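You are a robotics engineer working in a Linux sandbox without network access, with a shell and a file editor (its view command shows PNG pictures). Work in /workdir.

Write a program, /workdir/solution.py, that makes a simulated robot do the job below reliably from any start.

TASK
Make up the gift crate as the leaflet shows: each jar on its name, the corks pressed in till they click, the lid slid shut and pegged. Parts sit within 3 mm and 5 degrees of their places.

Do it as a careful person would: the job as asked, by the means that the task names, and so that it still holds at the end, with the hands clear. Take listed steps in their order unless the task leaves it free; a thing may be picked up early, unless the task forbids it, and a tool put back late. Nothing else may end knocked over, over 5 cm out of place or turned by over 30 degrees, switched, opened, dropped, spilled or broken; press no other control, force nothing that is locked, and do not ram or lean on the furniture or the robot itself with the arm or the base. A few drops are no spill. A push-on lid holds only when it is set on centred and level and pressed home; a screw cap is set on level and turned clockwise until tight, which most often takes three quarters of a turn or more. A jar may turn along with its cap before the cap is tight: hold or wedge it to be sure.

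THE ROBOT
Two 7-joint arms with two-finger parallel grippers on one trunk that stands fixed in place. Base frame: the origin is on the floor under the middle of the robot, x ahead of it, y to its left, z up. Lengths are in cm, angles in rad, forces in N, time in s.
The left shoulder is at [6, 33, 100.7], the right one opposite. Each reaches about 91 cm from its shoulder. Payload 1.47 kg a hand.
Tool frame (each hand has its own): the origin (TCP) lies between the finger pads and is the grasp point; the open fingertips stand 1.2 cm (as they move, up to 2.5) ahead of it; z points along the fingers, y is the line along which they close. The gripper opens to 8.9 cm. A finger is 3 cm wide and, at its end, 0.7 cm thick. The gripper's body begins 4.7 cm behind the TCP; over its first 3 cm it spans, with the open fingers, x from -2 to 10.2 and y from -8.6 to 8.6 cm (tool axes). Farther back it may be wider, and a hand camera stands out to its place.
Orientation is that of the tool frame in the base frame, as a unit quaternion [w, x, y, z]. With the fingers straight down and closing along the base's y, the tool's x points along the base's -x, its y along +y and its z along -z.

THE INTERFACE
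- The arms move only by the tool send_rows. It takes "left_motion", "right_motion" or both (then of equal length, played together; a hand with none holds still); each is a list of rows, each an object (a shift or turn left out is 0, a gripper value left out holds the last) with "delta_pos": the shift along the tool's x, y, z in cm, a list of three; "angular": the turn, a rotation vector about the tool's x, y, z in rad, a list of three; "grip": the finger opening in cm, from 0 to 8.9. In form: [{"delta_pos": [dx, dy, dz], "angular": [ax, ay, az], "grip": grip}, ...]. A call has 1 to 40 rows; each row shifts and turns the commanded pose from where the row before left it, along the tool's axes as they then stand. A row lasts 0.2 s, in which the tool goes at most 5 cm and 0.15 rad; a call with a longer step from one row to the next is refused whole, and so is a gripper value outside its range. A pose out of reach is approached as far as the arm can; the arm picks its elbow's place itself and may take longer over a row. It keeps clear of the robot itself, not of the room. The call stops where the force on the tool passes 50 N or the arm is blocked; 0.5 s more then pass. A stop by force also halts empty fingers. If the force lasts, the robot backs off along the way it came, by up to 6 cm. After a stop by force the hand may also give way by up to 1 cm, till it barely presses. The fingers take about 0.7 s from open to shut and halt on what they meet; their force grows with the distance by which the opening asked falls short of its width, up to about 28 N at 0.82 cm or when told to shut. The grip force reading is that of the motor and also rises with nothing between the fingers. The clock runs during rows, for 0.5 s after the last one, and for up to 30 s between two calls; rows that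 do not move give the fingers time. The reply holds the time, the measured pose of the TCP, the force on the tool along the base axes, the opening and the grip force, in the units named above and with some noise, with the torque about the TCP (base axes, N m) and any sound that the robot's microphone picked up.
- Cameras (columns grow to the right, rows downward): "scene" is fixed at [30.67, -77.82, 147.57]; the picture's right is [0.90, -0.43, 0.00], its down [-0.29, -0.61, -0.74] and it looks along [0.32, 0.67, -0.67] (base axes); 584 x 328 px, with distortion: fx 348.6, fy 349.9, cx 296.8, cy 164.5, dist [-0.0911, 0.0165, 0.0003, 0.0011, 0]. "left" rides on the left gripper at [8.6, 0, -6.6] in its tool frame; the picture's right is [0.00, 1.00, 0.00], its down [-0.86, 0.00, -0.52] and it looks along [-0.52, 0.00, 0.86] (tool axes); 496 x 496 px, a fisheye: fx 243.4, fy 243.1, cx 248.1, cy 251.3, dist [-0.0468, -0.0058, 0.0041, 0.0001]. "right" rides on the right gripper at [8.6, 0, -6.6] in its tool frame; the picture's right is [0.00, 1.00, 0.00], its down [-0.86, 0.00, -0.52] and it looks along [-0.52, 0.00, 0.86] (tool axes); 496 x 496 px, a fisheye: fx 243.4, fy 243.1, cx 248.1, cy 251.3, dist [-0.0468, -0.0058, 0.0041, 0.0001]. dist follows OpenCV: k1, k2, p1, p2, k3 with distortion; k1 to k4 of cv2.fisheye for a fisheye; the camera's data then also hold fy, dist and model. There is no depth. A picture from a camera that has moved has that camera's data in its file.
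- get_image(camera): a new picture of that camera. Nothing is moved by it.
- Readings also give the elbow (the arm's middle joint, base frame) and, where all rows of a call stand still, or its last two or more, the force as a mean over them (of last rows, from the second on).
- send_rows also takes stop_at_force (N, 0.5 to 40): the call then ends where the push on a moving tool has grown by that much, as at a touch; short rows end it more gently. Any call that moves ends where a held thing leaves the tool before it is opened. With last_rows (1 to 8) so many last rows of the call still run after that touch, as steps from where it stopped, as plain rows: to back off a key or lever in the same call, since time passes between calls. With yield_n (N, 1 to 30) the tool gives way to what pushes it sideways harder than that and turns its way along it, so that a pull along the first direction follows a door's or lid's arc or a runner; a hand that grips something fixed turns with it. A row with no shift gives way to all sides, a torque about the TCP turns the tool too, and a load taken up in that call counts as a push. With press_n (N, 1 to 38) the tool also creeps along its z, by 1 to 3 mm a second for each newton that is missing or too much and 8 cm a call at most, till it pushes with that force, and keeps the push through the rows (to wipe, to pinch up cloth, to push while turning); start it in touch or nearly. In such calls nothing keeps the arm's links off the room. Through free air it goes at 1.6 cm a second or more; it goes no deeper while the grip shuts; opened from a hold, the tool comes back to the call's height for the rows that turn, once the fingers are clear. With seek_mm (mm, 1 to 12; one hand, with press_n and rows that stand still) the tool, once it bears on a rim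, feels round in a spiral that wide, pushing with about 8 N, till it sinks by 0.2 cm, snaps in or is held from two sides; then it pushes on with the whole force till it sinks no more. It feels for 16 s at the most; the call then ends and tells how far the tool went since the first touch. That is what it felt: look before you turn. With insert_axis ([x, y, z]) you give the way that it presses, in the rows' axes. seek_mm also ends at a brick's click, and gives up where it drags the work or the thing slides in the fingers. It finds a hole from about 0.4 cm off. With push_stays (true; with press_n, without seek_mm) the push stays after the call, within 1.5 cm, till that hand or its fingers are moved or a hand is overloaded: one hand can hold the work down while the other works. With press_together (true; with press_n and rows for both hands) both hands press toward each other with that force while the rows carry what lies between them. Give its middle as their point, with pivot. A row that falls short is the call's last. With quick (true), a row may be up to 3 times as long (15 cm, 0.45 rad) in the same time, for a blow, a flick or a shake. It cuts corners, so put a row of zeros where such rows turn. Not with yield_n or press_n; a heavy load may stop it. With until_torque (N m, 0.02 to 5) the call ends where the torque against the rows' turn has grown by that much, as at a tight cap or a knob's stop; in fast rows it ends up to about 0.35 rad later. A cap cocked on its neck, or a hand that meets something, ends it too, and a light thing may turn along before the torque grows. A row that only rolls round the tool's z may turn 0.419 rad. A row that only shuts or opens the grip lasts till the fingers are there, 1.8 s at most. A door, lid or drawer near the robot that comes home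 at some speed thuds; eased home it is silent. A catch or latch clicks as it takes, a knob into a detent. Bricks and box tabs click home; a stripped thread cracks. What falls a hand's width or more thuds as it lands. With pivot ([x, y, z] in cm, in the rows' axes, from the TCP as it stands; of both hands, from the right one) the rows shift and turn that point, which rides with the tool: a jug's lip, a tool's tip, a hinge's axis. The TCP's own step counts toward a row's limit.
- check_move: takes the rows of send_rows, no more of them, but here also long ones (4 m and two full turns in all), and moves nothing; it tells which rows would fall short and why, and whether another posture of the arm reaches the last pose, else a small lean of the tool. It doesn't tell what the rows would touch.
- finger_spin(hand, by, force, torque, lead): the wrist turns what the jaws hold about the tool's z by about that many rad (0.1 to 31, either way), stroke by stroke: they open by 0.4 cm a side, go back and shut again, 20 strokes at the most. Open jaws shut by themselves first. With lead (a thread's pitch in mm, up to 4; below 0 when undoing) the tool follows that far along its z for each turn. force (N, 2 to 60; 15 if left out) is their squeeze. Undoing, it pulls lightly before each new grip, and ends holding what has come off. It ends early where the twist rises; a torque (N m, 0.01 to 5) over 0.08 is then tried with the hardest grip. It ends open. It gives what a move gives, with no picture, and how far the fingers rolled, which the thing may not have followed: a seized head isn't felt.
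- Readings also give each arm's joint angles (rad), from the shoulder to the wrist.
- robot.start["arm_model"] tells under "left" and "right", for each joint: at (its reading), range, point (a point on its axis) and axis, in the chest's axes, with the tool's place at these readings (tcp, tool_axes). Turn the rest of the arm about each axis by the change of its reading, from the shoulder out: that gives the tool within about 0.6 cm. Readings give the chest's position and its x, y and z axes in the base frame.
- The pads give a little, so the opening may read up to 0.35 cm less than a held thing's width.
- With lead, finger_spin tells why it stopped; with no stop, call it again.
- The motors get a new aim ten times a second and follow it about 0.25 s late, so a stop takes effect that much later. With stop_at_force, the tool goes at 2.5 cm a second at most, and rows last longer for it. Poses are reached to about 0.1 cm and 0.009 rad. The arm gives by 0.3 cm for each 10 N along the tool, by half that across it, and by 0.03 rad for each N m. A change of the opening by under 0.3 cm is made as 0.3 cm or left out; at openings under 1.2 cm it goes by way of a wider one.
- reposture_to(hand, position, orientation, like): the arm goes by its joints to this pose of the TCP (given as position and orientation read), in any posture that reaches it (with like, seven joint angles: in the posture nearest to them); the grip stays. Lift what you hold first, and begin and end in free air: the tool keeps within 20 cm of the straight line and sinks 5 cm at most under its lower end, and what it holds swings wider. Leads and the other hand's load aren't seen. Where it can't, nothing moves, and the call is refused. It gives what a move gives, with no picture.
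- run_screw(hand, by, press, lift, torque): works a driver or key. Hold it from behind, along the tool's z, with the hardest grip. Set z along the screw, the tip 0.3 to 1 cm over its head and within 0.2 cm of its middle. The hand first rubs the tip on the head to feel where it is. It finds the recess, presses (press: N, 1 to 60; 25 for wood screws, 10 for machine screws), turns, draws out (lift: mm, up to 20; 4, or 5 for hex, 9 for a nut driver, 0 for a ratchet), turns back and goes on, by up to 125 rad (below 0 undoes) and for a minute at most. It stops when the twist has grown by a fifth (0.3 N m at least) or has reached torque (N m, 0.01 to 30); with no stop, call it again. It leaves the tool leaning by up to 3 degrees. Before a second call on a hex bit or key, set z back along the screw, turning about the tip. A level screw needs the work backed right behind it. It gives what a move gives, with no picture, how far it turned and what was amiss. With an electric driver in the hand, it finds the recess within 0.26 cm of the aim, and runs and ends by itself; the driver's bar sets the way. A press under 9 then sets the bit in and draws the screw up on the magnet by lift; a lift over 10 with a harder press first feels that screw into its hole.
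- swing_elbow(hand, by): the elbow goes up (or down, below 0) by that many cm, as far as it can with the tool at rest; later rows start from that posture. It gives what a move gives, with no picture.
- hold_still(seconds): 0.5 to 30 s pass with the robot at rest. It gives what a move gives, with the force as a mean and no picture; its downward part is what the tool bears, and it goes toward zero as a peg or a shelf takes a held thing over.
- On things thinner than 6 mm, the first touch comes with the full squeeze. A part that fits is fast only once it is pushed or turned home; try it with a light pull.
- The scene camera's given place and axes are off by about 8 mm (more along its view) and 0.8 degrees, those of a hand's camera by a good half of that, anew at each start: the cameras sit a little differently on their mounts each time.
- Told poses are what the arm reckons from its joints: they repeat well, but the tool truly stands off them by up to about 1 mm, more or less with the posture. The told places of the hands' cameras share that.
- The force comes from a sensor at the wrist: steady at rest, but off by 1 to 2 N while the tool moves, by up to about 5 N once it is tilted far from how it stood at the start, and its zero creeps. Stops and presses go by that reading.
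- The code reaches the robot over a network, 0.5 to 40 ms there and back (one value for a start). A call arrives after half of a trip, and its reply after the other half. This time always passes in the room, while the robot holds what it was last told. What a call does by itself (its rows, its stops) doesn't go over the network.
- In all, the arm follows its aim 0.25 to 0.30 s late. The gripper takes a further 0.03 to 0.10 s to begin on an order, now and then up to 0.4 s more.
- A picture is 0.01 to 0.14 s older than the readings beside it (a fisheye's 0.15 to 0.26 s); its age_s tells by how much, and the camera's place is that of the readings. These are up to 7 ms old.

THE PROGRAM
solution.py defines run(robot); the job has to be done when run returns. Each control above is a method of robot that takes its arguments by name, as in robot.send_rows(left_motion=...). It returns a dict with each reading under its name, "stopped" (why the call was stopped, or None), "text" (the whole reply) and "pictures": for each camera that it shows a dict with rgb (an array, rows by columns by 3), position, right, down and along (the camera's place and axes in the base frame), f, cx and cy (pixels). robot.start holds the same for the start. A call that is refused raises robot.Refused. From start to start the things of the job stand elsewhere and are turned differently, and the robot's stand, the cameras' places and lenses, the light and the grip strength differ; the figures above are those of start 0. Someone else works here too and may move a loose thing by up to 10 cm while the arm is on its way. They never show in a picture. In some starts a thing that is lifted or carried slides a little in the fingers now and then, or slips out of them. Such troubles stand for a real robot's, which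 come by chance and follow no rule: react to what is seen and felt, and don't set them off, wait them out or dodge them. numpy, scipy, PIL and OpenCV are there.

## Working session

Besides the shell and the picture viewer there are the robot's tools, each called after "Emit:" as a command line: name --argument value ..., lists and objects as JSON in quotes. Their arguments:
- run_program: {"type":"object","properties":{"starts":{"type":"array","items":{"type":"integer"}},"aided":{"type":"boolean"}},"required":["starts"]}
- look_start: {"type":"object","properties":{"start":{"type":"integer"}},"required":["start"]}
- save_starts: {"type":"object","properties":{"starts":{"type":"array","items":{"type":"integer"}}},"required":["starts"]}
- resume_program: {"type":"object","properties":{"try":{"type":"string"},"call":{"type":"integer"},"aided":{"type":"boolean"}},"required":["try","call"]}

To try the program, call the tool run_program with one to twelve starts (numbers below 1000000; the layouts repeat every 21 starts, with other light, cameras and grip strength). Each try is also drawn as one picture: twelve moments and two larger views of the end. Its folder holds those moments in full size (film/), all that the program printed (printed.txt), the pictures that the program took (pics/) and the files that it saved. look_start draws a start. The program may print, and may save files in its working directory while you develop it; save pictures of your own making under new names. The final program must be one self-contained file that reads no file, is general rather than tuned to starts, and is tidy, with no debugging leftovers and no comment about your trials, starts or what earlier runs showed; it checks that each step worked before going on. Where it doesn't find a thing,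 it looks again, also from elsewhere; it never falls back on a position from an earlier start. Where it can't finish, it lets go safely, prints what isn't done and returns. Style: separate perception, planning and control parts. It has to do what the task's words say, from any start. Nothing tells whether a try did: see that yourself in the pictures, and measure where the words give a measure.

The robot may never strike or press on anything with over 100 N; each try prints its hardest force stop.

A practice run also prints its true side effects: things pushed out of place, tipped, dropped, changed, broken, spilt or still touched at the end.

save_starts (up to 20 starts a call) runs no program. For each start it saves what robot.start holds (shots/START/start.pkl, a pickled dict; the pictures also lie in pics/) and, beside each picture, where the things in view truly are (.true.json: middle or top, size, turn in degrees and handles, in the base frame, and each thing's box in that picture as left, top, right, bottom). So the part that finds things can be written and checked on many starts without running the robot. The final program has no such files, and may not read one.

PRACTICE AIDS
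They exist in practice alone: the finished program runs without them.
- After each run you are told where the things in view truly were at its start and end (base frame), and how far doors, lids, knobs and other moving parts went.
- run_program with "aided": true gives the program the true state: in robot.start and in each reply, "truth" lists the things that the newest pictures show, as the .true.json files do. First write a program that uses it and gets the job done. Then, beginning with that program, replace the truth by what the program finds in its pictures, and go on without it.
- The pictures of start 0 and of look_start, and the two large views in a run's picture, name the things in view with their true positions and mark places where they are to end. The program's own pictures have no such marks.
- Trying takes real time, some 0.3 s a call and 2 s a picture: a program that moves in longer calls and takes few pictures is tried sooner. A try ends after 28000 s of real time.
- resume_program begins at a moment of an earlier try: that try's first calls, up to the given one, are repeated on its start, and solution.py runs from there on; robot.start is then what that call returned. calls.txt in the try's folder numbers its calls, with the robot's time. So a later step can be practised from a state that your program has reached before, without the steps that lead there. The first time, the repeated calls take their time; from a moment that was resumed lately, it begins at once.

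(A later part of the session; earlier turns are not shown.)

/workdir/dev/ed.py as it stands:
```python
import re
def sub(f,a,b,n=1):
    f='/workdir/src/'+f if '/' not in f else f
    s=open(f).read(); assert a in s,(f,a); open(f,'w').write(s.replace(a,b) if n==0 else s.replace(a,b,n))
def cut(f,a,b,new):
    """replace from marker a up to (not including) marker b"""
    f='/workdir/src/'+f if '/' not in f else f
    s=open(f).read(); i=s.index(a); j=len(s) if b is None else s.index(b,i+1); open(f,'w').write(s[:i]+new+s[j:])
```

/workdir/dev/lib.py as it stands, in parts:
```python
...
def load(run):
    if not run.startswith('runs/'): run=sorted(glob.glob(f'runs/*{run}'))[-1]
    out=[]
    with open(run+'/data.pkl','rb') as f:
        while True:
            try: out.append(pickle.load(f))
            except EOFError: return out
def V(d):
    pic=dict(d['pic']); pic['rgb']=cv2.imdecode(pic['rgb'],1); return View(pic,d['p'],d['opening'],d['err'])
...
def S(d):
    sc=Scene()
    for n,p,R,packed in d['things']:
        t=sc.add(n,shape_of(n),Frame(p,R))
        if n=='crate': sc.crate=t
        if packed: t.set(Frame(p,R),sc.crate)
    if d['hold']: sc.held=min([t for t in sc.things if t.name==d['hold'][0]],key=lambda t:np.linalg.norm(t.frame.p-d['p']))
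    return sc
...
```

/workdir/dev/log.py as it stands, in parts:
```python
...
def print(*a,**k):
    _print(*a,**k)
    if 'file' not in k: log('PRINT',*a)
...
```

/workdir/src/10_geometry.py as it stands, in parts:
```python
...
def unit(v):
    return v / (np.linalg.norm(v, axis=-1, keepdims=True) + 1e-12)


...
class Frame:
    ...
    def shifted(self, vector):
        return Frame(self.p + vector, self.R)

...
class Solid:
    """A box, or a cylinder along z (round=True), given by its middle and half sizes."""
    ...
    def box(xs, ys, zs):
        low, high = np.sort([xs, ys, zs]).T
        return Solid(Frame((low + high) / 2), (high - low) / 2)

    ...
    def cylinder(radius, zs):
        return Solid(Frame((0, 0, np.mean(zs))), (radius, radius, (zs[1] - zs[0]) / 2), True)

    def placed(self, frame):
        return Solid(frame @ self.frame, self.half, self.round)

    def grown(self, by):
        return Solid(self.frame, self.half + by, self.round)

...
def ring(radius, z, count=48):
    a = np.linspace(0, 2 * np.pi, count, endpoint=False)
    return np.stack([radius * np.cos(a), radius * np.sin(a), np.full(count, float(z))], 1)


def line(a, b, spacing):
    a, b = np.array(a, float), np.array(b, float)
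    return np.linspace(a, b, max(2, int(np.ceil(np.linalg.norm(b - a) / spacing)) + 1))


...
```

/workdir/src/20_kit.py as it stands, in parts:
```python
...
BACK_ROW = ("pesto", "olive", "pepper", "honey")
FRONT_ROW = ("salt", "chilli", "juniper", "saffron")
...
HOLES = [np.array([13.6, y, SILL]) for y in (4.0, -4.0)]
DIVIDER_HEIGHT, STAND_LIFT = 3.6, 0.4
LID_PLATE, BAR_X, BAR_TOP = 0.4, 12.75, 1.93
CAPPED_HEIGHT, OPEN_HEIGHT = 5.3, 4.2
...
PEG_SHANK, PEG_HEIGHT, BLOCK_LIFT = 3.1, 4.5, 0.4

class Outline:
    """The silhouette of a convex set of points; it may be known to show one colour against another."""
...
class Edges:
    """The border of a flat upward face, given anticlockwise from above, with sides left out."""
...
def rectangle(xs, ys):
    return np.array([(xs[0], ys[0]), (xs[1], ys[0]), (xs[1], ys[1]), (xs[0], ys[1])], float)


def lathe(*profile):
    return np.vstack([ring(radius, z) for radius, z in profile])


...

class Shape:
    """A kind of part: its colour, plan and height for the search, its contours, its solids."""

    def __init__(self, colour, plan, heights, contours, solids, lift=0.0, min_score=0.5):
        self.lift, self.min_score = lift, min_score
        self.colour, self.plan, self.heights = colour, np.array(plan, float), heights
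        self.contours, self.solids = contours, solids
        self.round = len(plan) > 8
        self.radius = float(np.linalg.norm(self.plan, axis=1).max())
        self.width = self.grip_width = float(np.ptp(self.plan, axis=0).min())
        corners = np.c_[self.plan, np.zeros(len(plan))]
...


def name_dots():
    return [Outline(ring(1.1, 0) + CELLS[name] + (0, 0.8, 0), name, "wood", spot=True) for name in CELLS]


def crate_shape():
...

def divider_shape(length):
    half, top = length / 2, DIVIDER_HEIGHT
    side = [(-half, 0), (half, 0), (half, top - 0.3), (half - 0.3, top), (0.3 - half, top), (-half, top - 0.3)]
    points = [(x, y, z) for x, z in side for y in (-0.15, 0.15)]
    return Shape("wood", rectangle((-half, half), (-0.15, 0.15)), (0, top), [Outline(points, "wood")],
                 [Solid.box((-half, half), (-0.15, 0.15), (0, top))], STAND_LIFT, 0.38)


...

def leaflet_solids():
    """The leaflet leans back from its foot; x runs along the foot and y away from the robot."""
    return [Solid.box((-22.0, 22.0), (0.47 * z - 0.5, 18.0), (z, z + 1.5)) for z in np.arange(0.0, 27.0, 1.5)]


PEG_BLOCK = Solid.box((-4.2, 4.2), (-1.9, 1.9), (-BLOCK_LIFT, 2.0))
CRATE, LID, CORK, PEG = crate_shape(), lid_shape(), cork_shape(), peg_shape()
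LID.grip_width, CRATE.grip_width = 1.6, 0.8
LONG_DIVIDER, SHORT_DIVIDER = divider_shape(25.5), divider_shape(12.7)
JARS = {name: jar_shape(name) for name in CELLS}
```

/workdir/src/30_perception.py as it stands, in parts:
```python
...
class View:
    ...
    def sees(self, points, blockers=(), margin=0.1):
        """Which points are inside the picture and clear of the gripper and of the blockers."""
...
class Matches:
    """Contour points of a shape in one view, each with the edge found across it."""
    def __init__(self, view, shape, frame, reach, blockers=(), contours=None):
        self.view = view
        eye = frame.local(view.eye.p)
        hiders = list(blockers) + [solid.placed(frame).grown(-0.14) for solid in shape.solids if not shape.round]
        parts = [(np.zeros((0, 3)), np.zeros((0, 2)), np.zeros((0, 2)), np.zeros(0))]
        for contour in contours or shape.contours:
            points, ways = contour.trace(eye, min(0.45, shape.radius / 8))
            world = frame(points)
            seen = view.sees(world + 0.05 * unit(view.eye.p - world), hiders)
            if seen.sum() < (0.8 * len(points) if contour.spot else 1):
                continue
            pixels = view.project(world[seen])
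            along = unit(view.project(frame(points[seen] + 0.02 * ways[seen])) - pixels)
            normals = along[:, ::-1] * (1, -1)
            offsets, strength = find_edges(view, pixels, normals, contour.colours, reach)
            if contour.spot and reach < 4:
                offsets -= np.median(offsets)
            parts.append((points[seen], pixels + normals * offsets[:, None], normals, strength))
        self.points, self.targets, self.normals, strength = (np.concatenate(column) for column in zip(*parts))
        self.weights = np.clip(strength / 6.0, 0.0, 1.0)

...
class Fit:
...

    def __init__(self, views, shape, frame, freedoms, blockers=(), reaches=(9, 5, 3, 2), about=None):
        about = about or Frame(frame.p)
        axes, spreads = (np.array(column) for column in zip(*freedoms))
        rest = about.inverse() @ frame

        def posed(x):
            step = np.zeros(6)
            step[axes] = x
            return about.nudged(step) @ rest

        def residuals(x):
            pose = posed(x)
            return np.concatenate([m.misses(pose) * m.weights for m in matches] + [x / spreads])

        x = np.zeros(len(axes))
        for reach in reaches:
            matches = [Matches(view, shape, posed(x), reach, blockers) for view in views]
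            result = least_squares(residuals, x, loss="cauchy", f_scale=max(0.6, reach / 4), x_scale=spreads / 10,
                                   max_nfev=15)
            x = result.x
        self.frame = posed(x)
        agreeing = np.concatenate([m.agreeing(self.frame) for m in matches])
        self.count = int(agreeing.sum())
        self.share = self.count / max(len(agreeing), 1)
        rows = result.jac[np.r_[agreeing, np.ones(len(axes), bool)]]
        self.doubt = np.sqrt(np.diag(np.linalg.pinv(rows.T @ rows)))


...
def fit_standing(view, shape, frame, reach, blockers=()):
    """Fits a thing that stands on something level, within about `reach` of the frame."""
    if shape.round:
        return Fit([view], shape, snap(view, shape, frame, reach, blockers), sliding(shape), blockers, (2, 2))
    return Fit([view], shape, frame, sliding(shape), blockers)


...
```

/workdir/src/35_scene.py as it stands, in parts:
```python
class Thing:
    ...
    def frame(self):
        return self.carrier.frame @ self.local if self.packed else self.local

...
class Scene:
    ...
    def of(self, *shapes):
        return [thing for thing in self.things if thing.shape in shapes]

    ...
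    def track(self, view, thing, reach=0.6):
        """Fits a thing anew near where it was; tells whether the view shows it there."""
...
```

```bash
cd /workdir; python3 - <<'E'
exec(open('dev/ed.py').read())
f='20_kit.py'
sub(f,"LID_PLATE, BAR_X, BAR_TOP = 0.4, 12.75, 1.93","LID_PLATE, BAR_X, BAR_TOP = 0.42, 12.76, 1.93")
cut(f,"class Shape:","def name_dots",'''class Shape:
    """A kind of part: its colour, plan and heights for the search, its contours and its solids.

    The contours show from above while it stands; the silhouette shows from any side and on any ground.
    """

    def __init__(self, colour, plan, heights, contours, solids, silhouette=None, stand=(), min_score=0.5):
        self.colour, self.plan, self.heights, self.min_score = colour, np.array(plan, float), heights, min_score
        self.contours, self.silhouette, self.solids = contours, silhouette or contours, solids
        self.stand, self.lift = stand, STAND_LIFT if stand else 0.0
        self.round = len(plan) > 8
        self.radius = float(np.linalg.norm(self.plan, axis=1).max())
        self.width = self.grip_width = float(np.ptp(self.plan, axis=0).min())
        corners = np.c_[self.plan, np.zeros(len(plan))]
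        self.underside = np.vstack([line(corners[k - 1], corners[k], 0.5)[1:] for k in range(len(plan))])


''')
cut(f,"def divider_shape","def leaflet_solids",'''def divider_shape(length, clips_at):
    half, top = length / 2, DIVIDER_HEIGHT
    side = [(-half, 0), (half, 0), (half, top - 0.3), (half - 0.3, top), (0.3 - half, top), (-half, top - 0.3)]
    points = [(x, y, z) for x, z in side for y in (-0.15, 0.15)]
    stand = [Solid.box((x - 0.9, x + 0.9), (-2.3, 2.3), (-STAND_LIFT, 1.1)) for x in (-clips_at, clips_at)]
    stand.append(Solid.box((-clips_at, clips_at), (-0.5, 0.5), (-STAND_LIFT, 0.0)))
    return Shape("wood", rectangle((-half, half), (-0.15, 0.15)), (0, top), [Outline(points, "wood")],
                 [Solid.box((-half, half), (-0.15, 0.15), (0, top))], [Outline(points)], stand, 0.38)


def jar_shape(name):
    if name in BACK_ROW:
        top, radius, rings = CAPPED_HEIGHT, 2.08, [ring(2.08, CAPPED_HEIGHT - 0.11)]
    else:
        top, radius, rings = OPEN_HEIGHT, 2.02, [ring(2.0, OPEN_HEIGHT - 0.06), ring(1.46, OPEN_HEIGHT - 0.2)]
    body = np.vstack([lathe((1.95, 0.0), (2.1, 0.3), (2.1, 3.0)), rings[0]])
    return Shape(name, ring(radius, 0, 24)[:, :2], (2.2, top), [Outline(points) for points in rings],
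                 [Solid.cylinder(2.1, (0, top))], [Outline(body)] + [Outline(points) for points in rings])


def cork_shape():
    top = ring(CORK_RADIUS, CORK_HEIGHT)
    head = np.vstack([ring(CORK_RADIUS, CORK_PLUG), top])
    solids = [Solid.cylinder(CORK_RADIUS, (CORK_PLUG, CORK_HEIGHT)), Solid.cylinder(1.4, (0, CORK_PLUG))]
    return Shape("cork", top[::2, :2], (CORK_PLUG, CORK_HEIGHT), [Outline(top)], solids,
                 [Outline(head), Outline(top)], min_score=0.6)


def lid_shape():
    plate = [(-13.53, 6.4), (-13.53, -6.4), (-12.7, -6.72), (11.95, -6.72), (11.95, 6.72), (-12.7, 6.72)]
    contours = [Edges(plate, LID_PLATE, "wood", sides=(0, 2, 4)),
                Edges(plate, LID_PLATE, "wood", "bar", sides=(3,)),
                Edges(rectangle((12.0, 13.6), (-6.3, 6.3)), BAR_TOP, "bar", sides=(0, 1, 2)),
                Edges(rectangle((-10.35, 8.74), (-4.53, 4.53)), LID_PLATE, "wood", "wood")]
    contours += [Outline(ring(0.36, BAR_TOP) + (BAR_X, hole[1], 0), "hole", "bar", spot=True) for hole in HOLES]
    solids = [Solid.box((-13.6, 12.0), (-6.75, 6.75), (0, LID_PLATE)),
              Solid.box((12.0, 13.6), (-6.25, 6.25), (0, BAR_TOP))]
    return Shape("wood", rectangle((-13.6, 12.0), (-6.75, 6.75)), (0, LID_PLATE), contours, solids)


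def peg_shape():
    head = lathe((0.8, PEG_SHANK), (0.8, PEG_HEIGHT - 0.12), (0.7, PEG_HEIGHT))
    shank = lathe((0.15, 0.0), (0.25, 0.25), (0.25, PEG_SHANK))
    solids = [Solid.cylinder(0.8, (PEG_SHANK, PEG_HEIGHT)), Solid.cylinder(0.25, (0, PEG_SHANK))]
    return Shape("pepper", ring(0.8, 0, 16)[:, :2], (PEG_SHANK, PEG_HEIGHT), [Outline(head)], solids,
                 [Outline(head), Outline(shank)], [Solid.cylinder(2.9, (-STAND_LIFT, 2.0))], 0.42)


''')
cut(f,"PEG_BLOCK =","CRATE, LID, CORK","")
sub(f,"divider_shape(25.5), divider_shape(12.7)","divider_shape(25.5, 9.6), divider_shape(12.7, 4.2)")
sub(f,"PEG_SHANK, PEG_HEIGHT, BLOCK_LIFT = 3.1, 4.5, 0.4","PEG_SHANK, PEG_HEIGHT = 3.1, 4.5")
f='30_perception.py'
sub(f,"solid.placed(frame).grown(-0.14) for solid in shape.solids if not shape.round]","solid.placed(frame).grown(-0.24 if shape.round else -0.14) for solid in shape.solids]")
sub(f,"reaches=(9, 5, 3, 2), about=None):","reaches=(9, 5, 3, 2), about=None, contours=None):")
sub(f,"Matches(view, shape, posed(x), reach, blockers) for","Matches(view, shape, posed(x), reach, blockers, contours) for")
E
cat > dev/t.py <<'E'
exec(open('/workdir/dev/lib.py').read())
# corked-jar measurement variants
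R={}
def corked(name):
    j=JARS[name]; up=OPEN_HEIGHT-CORK_PLUG
    top=ring(CORK_RADIUS,CORK_HEIGHT+up)
    return {'top':Shape('cork',CORK.plan,(0,1),[Outline(top)],[Solid.cylinder(1.76,(4.2,5.35))]),
      'both':Shape('cork',CORK.plan,(0,1),[Outline(top),Outline(ring(2.0,4.14))],[Solid.cylinder(1.76+.24,(4.2-.24,5.35+.1))]),
      'col':Shape('cork',CORK.plan,(0,1),[Outline(top,'cork','hole')],[Solid.cylinder(1.76,(4.2,5.35))])}
for run in ('015_start5','015_start6','015_start7','015_start8'):
  for d in load(run):
    sc=S(d)
    if not d['truth'] or sum(c.packed for c in sc.of(CORK))<4 or sc.held or sc.of(LID)[0].packed or 'measure' not in d['where']: continue
    v=V(d); sc.track(v,sc.crate)
    for n in FRONT_ROW:
        j=sc.of(JARS[n])[0]; tr=[q for q in d['truth'] if q['name']==j.name]
        if not tr: continue
        bl=[s for t in sc.things if t is not j and t.shape is not CORK for s in t.solids()]
        ray=v.eye.p-j.frame((0,0,5.3)); ang=np.degrees(np.arccos(unit(ray)[2]))
        if ang>48 or v.sees(j.frame(ring(1.8,5.4)),bl).mean()<.8: continue
        for k,sh in corked(n).items():
            f=fit_standing(v,sh,j.frame.shifted(np.r_[np.random.uniform(-.3,.3,2),0]),0.6,bl)
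            R.setdefault((k,int(ang//12)*12),[]).append((np.linalg.norm((f.frame.p-tr[0]['centre'])[:2]),f.share))
for k in sorted(R): r=np.array(R[k]); print(k,len(r),'err med/90/max',np.percentile(r[:,0],(50,90,100)).round(2),'share',np.percentile(r[:,1],(0,20,50)).round(2))
E
python3 dev/t.py
```

```text
('both', 0) 22 err med/90/max [0.1  0.16 0.23] share [0.74 0.78 0.83]
('both', 12) 44 err med/90/max [0.11 0.21 0.24] share [0.36 0.81 0.87]
('both', 24) 43 err med/90/max [0.1  0.21 0.78] share [0.52 0.83 0.87]
('both', 36) 43 err med/90/max [0.11 0.2  0.25] share [0.65 0.8  0.89]
('col', 0) 22 err med/90/max [0.13 0.16 0.24] share [0.5  0.67 0.91]
('col', 12) 44 err med/90/max [0.1  0.2  0.21] share [0.88 0.92 0.98]
('col', 24) 43 err med/90/max [0.09 0.2  0.24] share [0.88 0.93 0.96]
('col', 36) 43 err med/90/max [0.11 0.2  0.25] share [0.94 0.98 0.98]
('top', 0) 22 err med/90/max [0.13 0.16 0.24] share [0.56 0.69 0.91]
('top', 12) 44 err med/90/max [0.1  0.2  0.21] share [0.9  0.94 0.98]
('top', 24) 43 err med/90/max [0.09 0.2  0.24] share [0.9  0.95 0.96]
('top', 36) 43 err med/90/max [0.11 0.2  0.25] share [0.94 0.98 0.98]
```

```bash
cd /workdir && wc -l src/*.py && cat src/00_head.py src/10_geometry.py src/20_kit.py
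```

```text
   13 src/00_head.py
  199 src/10_geometry.py
  190 src/20_kit.py
  326 src/30_perception.py
   78 src/35_scene.py
  320 src/40_planning.py
  115 src/50_control.py
  365 src/60_job.py
 1606 total
"""Makes up the gift crate: dividers, jars, corks, lid and pegs, in the leaflet's order.

The file has these parts: geometry and the robot's build, the kit's shapes, perception,
planning, control, and the job itself. Lengths are in cm, angles in rad, forces in N.
"""
from itertools import product

import cv2
import numpy as np
from scipy import ndimage
from scipy.optimize import least_squares
from scipy.spatial import ConvexHull
from scipy.spatial.transform import Rotation
# ======================================================================================
# Geometry: frames and solids
# ======================================================================================

UP = np.array([0.0, 0.0, 1.0])


def unit(v):
    return v / (np.linalg.norm(v, axis=-1, keepdims=True) + 1e-12)


def wrap(angle, period=2 * np.pi):
    return (angle + period / 2) % period - period / 2


def turn(vector):
    """Rotation matrix of a rotation vector."""
    return Rotation.from_rotvec(vector).as_matrix()


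def turn_z(angle):
    c, s = np.cos(angle), np.sin(angle)
    return np.array([[c, -s, 0.0], [s, c, 0.0], [0.0, 0.0, 1.0]])


def turn_vector(matrix):
    return Rotation.from_matrix(matrix).as_rotvec()


def heading(v):
    return float(np.arctan2(v[1], v[0]))


class Frame:
    """A rigid pose: origin p and axes R. Calling it maps local points outward."""

    def __init__(self, p=(0.0, 0.0, 0.0), R=None):
        self.p = np.array(p, float)
        self.R = np.eye(3) if R is None else np.array(R, float)

    @staticmethod
    def upright(x, y, z, yaw=0.0):
        return Frame((x, y, z), turn_z(yaw))

    def __call__(self, points):
        return np.asarray(points, float) @ self.R.T + self.p

    def __matmul__(self, other):
        return Frame(self(other.p), self.R @ other.R)

    def local(self, points):
        return (np.asarray(points, float) - self.p) @ self.R

    def inverse(self):
        return Frame(-self.p @ self.R, self.R.T)

    def shifted(self, vector):
        return Frame(self.p + vector, self.R)

    def raised(self, height):
        return self.shifted(UP * height)

    def nudged(self, step):
        """The frame after a shift step[:3] and a turn step[3:6] in its own axes."""
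        return self @ Frame(step[:3], turn(step[3:6]))

    @property
    def yaw(self):
        return heading(self.R[:, 0])

    @property
    def tilt(self):
        return float(np.arccos(np.clip(self.R[2, 2], -1.0, 1.0)))


class Solid:
    """A box, or a cylinder along z (round=True), given by its middle and half sizes."""

    def __init__(self, frame, half, round=False):
        self.frame, self.half, self.round = frame, np.array(half, float), round

    @staticmethod
    def box(xs, ys, zs):
        low, high = np.sort([xs, ys, zs]).T
        return Solid(Frame((low + high) / 2), (high - low) / 2)

    @staticmethod
    def cylinder(radius, zs):
        return Solid(Frame((0, 0, np.mean(zs))), (radius, radius, (zs[1] - zs[0]) / 2), True)

    def placed(self, frame):
        return Solid(frame @ self.frame, self.half, self.round)

    def grown(self, by):
        return Solid(self.frame, self.half + by, self.round)

    def hides(self, eye, points):
        """Which points lie behind this solid, seen from the eye."""
        o = self.frame.local(eye)
        d = self.frame.local(points) - o
        d = np.where(np.abs(d) < 1e-9, 1e-9, d)
        half = self.half
        a, b = (-half - o) / d, (half - o) / d
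        enter, leave = np.minimum(a, b).max(-1), np.maximum(a, b).min(-1)
        if self.round:
            dd, od = (d[..., :2] ** 2).sum(-1), d[..., :2] @ o[:2]
            root = np.sqrt(np.maximum(od ** 2 - dd * (o[:2] @ o[:2] - half[0] ** 2), 0))
            enter, leave = np.maximum(enter, (-od - root) / dd), np.minimum(leave, (root - od) / dd)
        return (enter < leave) & (leave > 0) & (enter < 1)

    def corners(self):
        if self.round:
            return self.frame(np.vstack([ring(self.half[0], z, 32) for z in (-self.half[2], self.half[2])]))
        return self.frame(np.array(list(product((-1, 1), repeat=3))) * self.half)


def ring(radius, z, count=48):
    a = np.linspace(0, 2 * np.pi, count, endpoint=False)
    return np.stack([radius * np.cos(a), radius * np.sin(a), np.full(count, float(z))], 1)


def line(a, b, spacing):
    a, b = np.array(a, float), np.array(b, float)
    return np.linspace(a, b, max(2, int(np.ceil(np.linalg.norm(b - a) / spacing)) + 1))


# ======================================================================================
# The robot's build
# ======================================================================================

SIDES = ("left", "right")
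SHOULDER = {"left": np.array([6.0, 33.0, 100.7]), "right": np.array([6.0, -33.0, 100.7])}
WRIST_BEHIND, WRIST_ASIDE = 24.7, 7.6    # the wrist's centre, from the TCP and the tool's axis
MAX_STRETCH = 63.6                       # shoulder to wrist centre, short of a straight elbow
WIDE_OPEN = 8.9
TIP_THICK, TIP_LONG = 0.72, 0.75         # the thin end of a finger
FINGER_THICK, FINGER_LONG = 1.36, 3.95   # the finger up to where its link slants outward
LENS = np.array([8.6, 0.0, -6.6])        # hand camera in the tool frame
LENS_AXIS = unit(np.array([-0.52, 0.0, 0.86]))
FINGERS_DOWN = np.diag([1.0, -1.0, -1.0])


def tool_axes(yaw, lean=0.0, roll=0.0):
    """Fingers down with the camera towards yaw; lean swings the fingertips that way too."""
    return turn(np.multiply.outer(yaw, UP)) @ turn([roll, -lean, 0.0]) @ FINGERS_DOWN


def tool_angles(R):
    """The yaw, lean and roll that tool_axes turns into R."""
    m = R @ FINGERS_DOWN
    yaw = np.arctan2(m[1, 0] - m[0, 1], m[0, 0] + m[1, 1])
    swing = turn_vector(turn_z(-yaw) @ m)
    return np.array([yaw, -swing[1], swing[0]])


def bearing(side, point):
    """Direction from a shoulder to a point."""
    return heading(np.asarray(point)[:2] - SHOULDER[side][:2])


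def stretch(side, p, R):
    """How far the wrist's centre has to be from the shoulder; takes stacks of poses too."""
    axis = R[..., 2]
    wrist = p - WRIST_BEHIND * axis - SHOULDER[side]
    along = (wrist * axis).sum(-1)
    aside = np.linalg.norm(wrist - along[..., None] * axis, axis=-1)
    return np.hypot(along, aside - WRIST_ASIDE)


def tip_ahead(opening):
    """How far the fingertips stand ahead of the TCP; their links swing them forward."""
    return np.sqrt(5.5 ** 2 - (opening / 2 - 0.9) ** 2) - 3.0


def gripper_solids(opening):
    """The gripper in its tool frame, as far as it gets into its camera's way."""
    tip, inner = tip_ahead(opening), opening / 2
    solids = [Solid.box((-2.3, 3.3), (-5.6, 5.6), (-22.0, -4.1))]
    for s in (-1, 1):
        solids += [Solid.box((-1.5, 1.5), (s * inner, s * (inner + TIP_THICK)), (tip - TIP_LONG, tip)),
                   Solid.box((-1.5, 1.5), (s * inner, s * (inner + FINGER_THICK)), (tip - 7.0, tip - TIP_LONG)),
                   Solid(Frame((0, s * (inner + 2.5), tip - 6.0), turn([s * 0.86, 0, 0])), (1.4, 1.0, 2.8))]
    return solids


def gripper_points(opening):
    """Points on the edges of the gripper that could touch something, from the middle of its tips."""
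    inner, body = opening / 2, -4.2 - tip_ahead(opening)
    profile = [(0.0, 0.0), (TIP_THICK, 0.0), (FINGER_THICK, -TIP_LONG), (FINGER_THICK, -FINGER_LONG),
               (FINGER_THICK + 3.2, -FINGER_LONG - 3.2)]
    parts = []
    for s in (-1, 1):
        corners = np.array([[(x, s * (inner + y), z) for y, z in profile] for x in (-1.5, 1.5)])
        parts += [line(corners[0, k], corners[1, k], 0.4) for k in range(4)]
        parts += [line(edge[k], edge[k + 1], 0.45)[1:] for edge in corners for k in (2, 3)]
    for xs, half, z in (((-2.6, 3.4), 5.6, body), ((6.6, 10.5), 2.4, body - 1.4), ((-5.8, -2.6), 2.1, body - 3.0)):
        loop = [(xs[0], -half, z), (xs[1], -half, z), (xs[1], half, z), (xs[0], half, z)]
        parts += [line(loop[k - 1], loop[k], 0.9)[1:] for k in range(4)]
    return np.vstack(parts)
# ======================================================================================
# The kit: shapes and colours of its parts, each in a frame under its middle
# ======================================================================================

TABLE_TOP = 74.0
TABLE_RGB = np.array([86.0, 109.0, 132.0])
# Colour under the light that gives the table TABLE_RGB, and the spread of its tone.
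COLOURS = {
    "table": (TABLE_RGB, (0.10, 0.10, 1.2)),
    "wood": ((150, 126, 84), (0.16, 0.25, 1.0)),
    "cork": ((140, 113, 77), (0.12, 0.18, 0.7)),
    "bar": ((84, 57, 41), (0.13, 0.16, 0.5)),
    "hole": ((30, 24, 18), (0.30, 0.40, 0.5)),
    "pesto": ((71, 116, 50), (0.20, 0.35, 0.9)),
    "olive": ((45, 44, 47), (0.08, 0.09, 0.35)),
    "pepper": ((133, 42, 33), (0.25, 0.25, 0.9)),
    "honey": ((170, 143, 56), (0.12, 0.28, 0.7)),
    "salt": ((176, 182, 184), (0.07, 0.08, 0.33)),
    "chilli": ((160, 96, 40), (0.18, 0.35, 0.8)),
    "juniper": ((60, 48, 86), (0.16, 0.22, 0.8)),
    "saffron": ((168, 150, 44), (0.12, 0.35, 0.8)),
}
BACK_ROW = ("pesto", "olive", "pepper", "honey")
FRONT_ROW = ("salt", "chilli", "juniper", "saffron")

# The crate's x runs towards its low end, where the lid goes in; its y points to the back.
PITCH = 6.4
FLOOR, RIM, SILL = 0.6, 7.4, 6.3
GUIDE_TOP = 4.5
CELLS = {name: np.array([PITCH * (i - 1.5), y, FLOOR])
         for row, y in ((BACK_ROW, PITCH / 2), (FRONT_ROW, -PITCH / 2)) for i, name in enumerate(row)}
HOLES = [np.array([13.6, y, SILL]) for y in (4.0, -4.0)]
DIVIDER_HEIGHT, STAND_LIFT = 3.6, 0.4
LID_PLATE, BAR_X, BAR_TOP = 0.42, 12.76, 1.93
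CAPPED_HEIGHT, OPEN_HEIGHT = 5.3, 4.2
CORK_RADIUS, CORK_PLUG, CORK_HEIGHT = 1.76, 0.75, 1.9
PEG_SHANK, PEG_HEIGHT = 3.1, 4.5


class Outline:
    """The silhouette of a convex set of points; it may be known to show one colour against another."""

    def __init__(self, points, inside=None, outside="table", spot=False):
        self.points, self.spot = np.asarray(points, float), spot
        self.colours = (inside, outside) if inside else None

    def trace(self, eye, spacing):
        """Points on the silhouette seen from the eye, and the way it runs at each."""
        ahead = unit(self.points.mean(0) - eye)
        across = unit(np.cross(ahead, [0.31, 0.57, 0.76]))
        rays = self.points - eye
        flat = rays @ np.stack([across, np.cross(ahead, across)], 1) / np.maximum(rays @ ahead, 1e-3)[:, None]
        loop = self.points[ConvexHull(flat, qhull_options="QJ").vertices]
        return sample_segments(loop, np.roll(loop, -1, 0), spacing)


class Edges:
    """The border of a flat upward face, given anticlockwise from above, with sides left out."""

    spot = False

    def __init__(self, corners, z, inside, outside="table", sides=None):
        loop = np.c_[corners, np.full(len(corners), z)]
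        sides = list(range(len(loop))) if sides is None else list(sides)
        self.starts, self.ends = loop[sides], np.roll(loop, -1, 0)[sides]
        self.colours = (inside, outside)

    def trace(self, eye, spacing):
        points, ways = sample_segments(self.starts, self.ends, spacing)
        return points, -ways


def sample_segments(starts, ends, spacing):
    lengths = np.linalg.norm(ends - starts, axis=1)
    bounds = np.r_[0, np.cumsum(lengths)]
    count = max(16, int(bounds[-1] / spacing))
    at = (np.arange(count) + 0.5) * bounds[-1] / count
    index = np.searchsorted(bounds, at) - 1
    ways = unit(ends - starts)[index]
    return starts[index] + ways * (at - bounds[index])[:, None], ways


def rectangle(xs, ys):
    return np.array([(xs[0], ys[0]), (xs[1], ys[0]), (xs[1], ys[1]), (xs[0], ys[1])], float)


def lathe(*profile):
    return np.vstack([ring(radius, z) for radius, z in profile])


def prism(corners, zs):
    return np.vstack([np.c_[corners, np.full(len(corners), z)] for z in zs])


class Shape:
    """A kind of part: its colour, plan and heights for the search, its contours and its solids.

    The contours show from above while it stands; the silhouette shows from any side and on any ground.
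    """

    def __init__(self, colour, plan, heights, contours, solids, silhouette=None, stand=(), min_score=0.5):
        self.colour, self.plan, self.heights, self.min_score = colour, np.array(plan, float), heights, min_score
        self.contours, self.silhouette, self.solids = contours, silhouette or contours, solids
        self.stand, self.lift = stand, STAND_LIFT if stand else 0.0
        self.round = len(plan) > 8
        self.radius = float(np.linalg.norm(self.plan, axis=1).max())
        self.width = self.grip_width = float(np.ptp(self.plan, axis=0).min())
        corners = np.c_[self.plan, np.zeros(len(plan))]
        self.underside = np.vstack([line(corners[k - 1], corners[k], 0.5)[1:] for k in range(len(plan))])


def name_dots():
    return [Outline(ring(1.1, 0) + CELLS[name] + (0, 0.8, 0), name, "wood", spot=True) for name in CELLS]


def crate_shape():
    outer, inner = rectangle((-13.6, 14.4), (-7.2, 7.2)), rectangle((-12.8, 12.0), (-6.4, 6.4))
    contours = [Edges(outer, RIM, "wood", sides=(0, 2, 3)),
                Edges(inner[::-1], RIM, "wood", "hole", sides=(0, 2, 3)),
                Edges(rectangle((12.8, 14.4), (-6.2, 6.2)), SILL, "wood", sides=(1,)),
                Edges(rectangle((12.8, 14.4), (-6.2, 6.2)), SILL, "wood", "hole", sides=(3,))]
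    contours += [Outline(ring(0.36, 0) + hole, "hole", "wood", spot=True) for hole in HOLES]
    solids = [Solid.box((-13.6, 14.4), (-7.2, 7.2), (0, FLOOR)),
              Solid.box((-13.6, -12.8), (-7.2, 7.2), (0, RIM)),
              Solid.box((12.8, 14.4), (-7.2, 7.2), (0, SILL)),
              Solid.box((-13.6, 14.4), (6.4, 7.2), (0, RIM)),
              Solid.box((-13.6, 14.4), (-7.2, -6.4), (0, RIM))]
    for s in (-1, 1):
        solids += [Solid.box((x - 0.6, x + 0.6), (s * 5.6, s * 6.4), (0, GUIDE_TOP)) for x in (-PITCH, 0, PITCH)]
        solids += [Solid.box((s * 12.0, s * 12.8), (-0.6, 0.6), (0, GUIDE_TOP))]
    return Shape("wood", outer, (0, RIM), contours + name_dots(), solids, min_score=0.28)


def divider_shape(length, clips_at):
    half, top = length / 2, DIVIDER_HEIGHT
    side = [(-half, 0), (half, 0), (half, top - 0.3), (half - 0.3, top), (0.3 - half, top), (-half, top - 0.3)]
    points = [(x, y, z) for x, z in side for y in (-0.15, 0.15)]
    stand = [Solid.box((x - 0.9, x + 0.9), (-2.3, 2.3), (-STAND_LIFT, 1.1)) for x in (-clips_at, clips_at)]
    stand.append(Solid.box((-clips_at, clips_at), (-0.5, 0.5), (-STAND_LIFT, 0.0)))
    return Shape("wood", rectangle((-half, half), (-0.15, 0.15)), (0, top), [Outline(points, "wood")],
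                 [Solid.box((-half, half), (-0.15, 0.15), (0, top))], [Outline(points)], stand, 0.38)


def jar_shape(name):
    if name in BACK_ROW:
        top, radius, rings = CAPPED_HEIGHT, 2.08, [ring(2.08, CAPPED_HEIGHT - 0.11)]
    else:
        top, radius, rings = OPEN_HEIGHT, 2.02, [ring(2.0, OPEN_HEIGHT - 0.06), ring(1.46, OPEN_HEIGHT - 0.2)]
    body = np.vstack([lathe((1.95, 0.0), (2.1, 0.3), (2.1, 3.0)), rings[0]])
    return Shape(name, ring(radius, 0, 24)[:, :2], (2.2, top), [Outline(points) for points in rings],
                 [Solid.cylinder(2.1, (0, top))], [Outline(body)] + [Outline(points) for points in rings])


def cork_shape():
    top = ring(CORK_RADIUS, CORK_HEIGHT)
    head = np.vstack([ring(CORK_RADIUS, CORK_PLUG), top])
    solids = [Solid.cylinder(CORK_RADIUS, (CORK_PLUG, CORK_HEIGHT)), Solid.cylinder(1.4, (0, CORK_PLUG))]
    return Shape("cork", top[::2, :2], (CORK_PLUG, CORK_HEIGHT), [Outline(top)], solids,
                 [Outline(head), Outline(top)], min_score=0.6)


def lid_shape():
    plate = [(-13.53, 6.4), (-13.53, -6.4), (-12.7, -6.72), (11.95, -6.72), (11.95, 6.72), (-12.7, 6.72)]
    contours = [Edges(plate, LID_PLATE, "wood", sides=(0, 2, 4)),
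                Edges(plate, LID_PLATE, "wood", "bar", sides=(3,)),
                Edges(rectangle((12.0, 13.6), (-6.3, 6.3)), BAR_TOP, "bar", sides=(0, 1, 2)),
                Edges(rectangle((-10.35, 8.74), (-4.53, 4.53)), LID_PLATE, "wood", "wood")]
    contours += [Outline(ring(0.36, BAR_TOP) + (BAR_X, hole[1], 0), "hole", "bar", spot=True) for hole in HOLES]
    solids = [Solid.box((-13.6, 12.0), (-6.75, 6.75), (0, LID_PLATE)),
              Solid.box((12.0, 13.6), (-6.25, 6.25), (0, BAR_TOP))]
    return Shape("wood", rectangle((-13.6, 12.0), (-6.75, 6.75)), (0, LID_PLATE), contours, solids)


def peg_shape():
    head = lathe((0.8, PEG_SHANK), (0.8, PEG_HEIGHT - 0.12), (0.7, PEG_HEIGHT))
    shank = lathe((0.15, 0.0), (0.25, 0.25), (0.25, PEG_SHANK))
    solids = [Solid.cylinder(0.8, (PEG_SHANK, PEG_HEIGHT)), Solid.cylinder(0.25, (0, PEG_SHANK))]
    return Shape("pepper", ring(0.8, 0, 16)[:, :2], (PEG_SHANK, PEG_HEIGHT), [Outline(head)], solids,
                 [Outline(head), Outline(shank)], [Solid.cylinder(2.9, (-STAND_LIFT, 2.0))], 0.42)


def leaflet_solids():
    """The leaflet leans back from its foot; x runs along the foot and y away from the robot."""
    return [Solid.box((-22.0, 22.0), (0.47 * z - 0.5, 18.0), (z, z + 1.5)) for z in np.arange(0.0, 27.0, 1.5)]


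CRATE, LID, CORK, PEG = crate_shape(), lid_shape(), cork_shape(), peg_shape()
LID.grip_width, CRATE.grip_width = 1.6, 0.8
LONG_DIVIDER, SHORT_DIVIDER = divider_shape(25.5, 9.6), divider_shape(12.7, 4.2)
JARS = {name: jar_shape(name) for name in CELLS}
```

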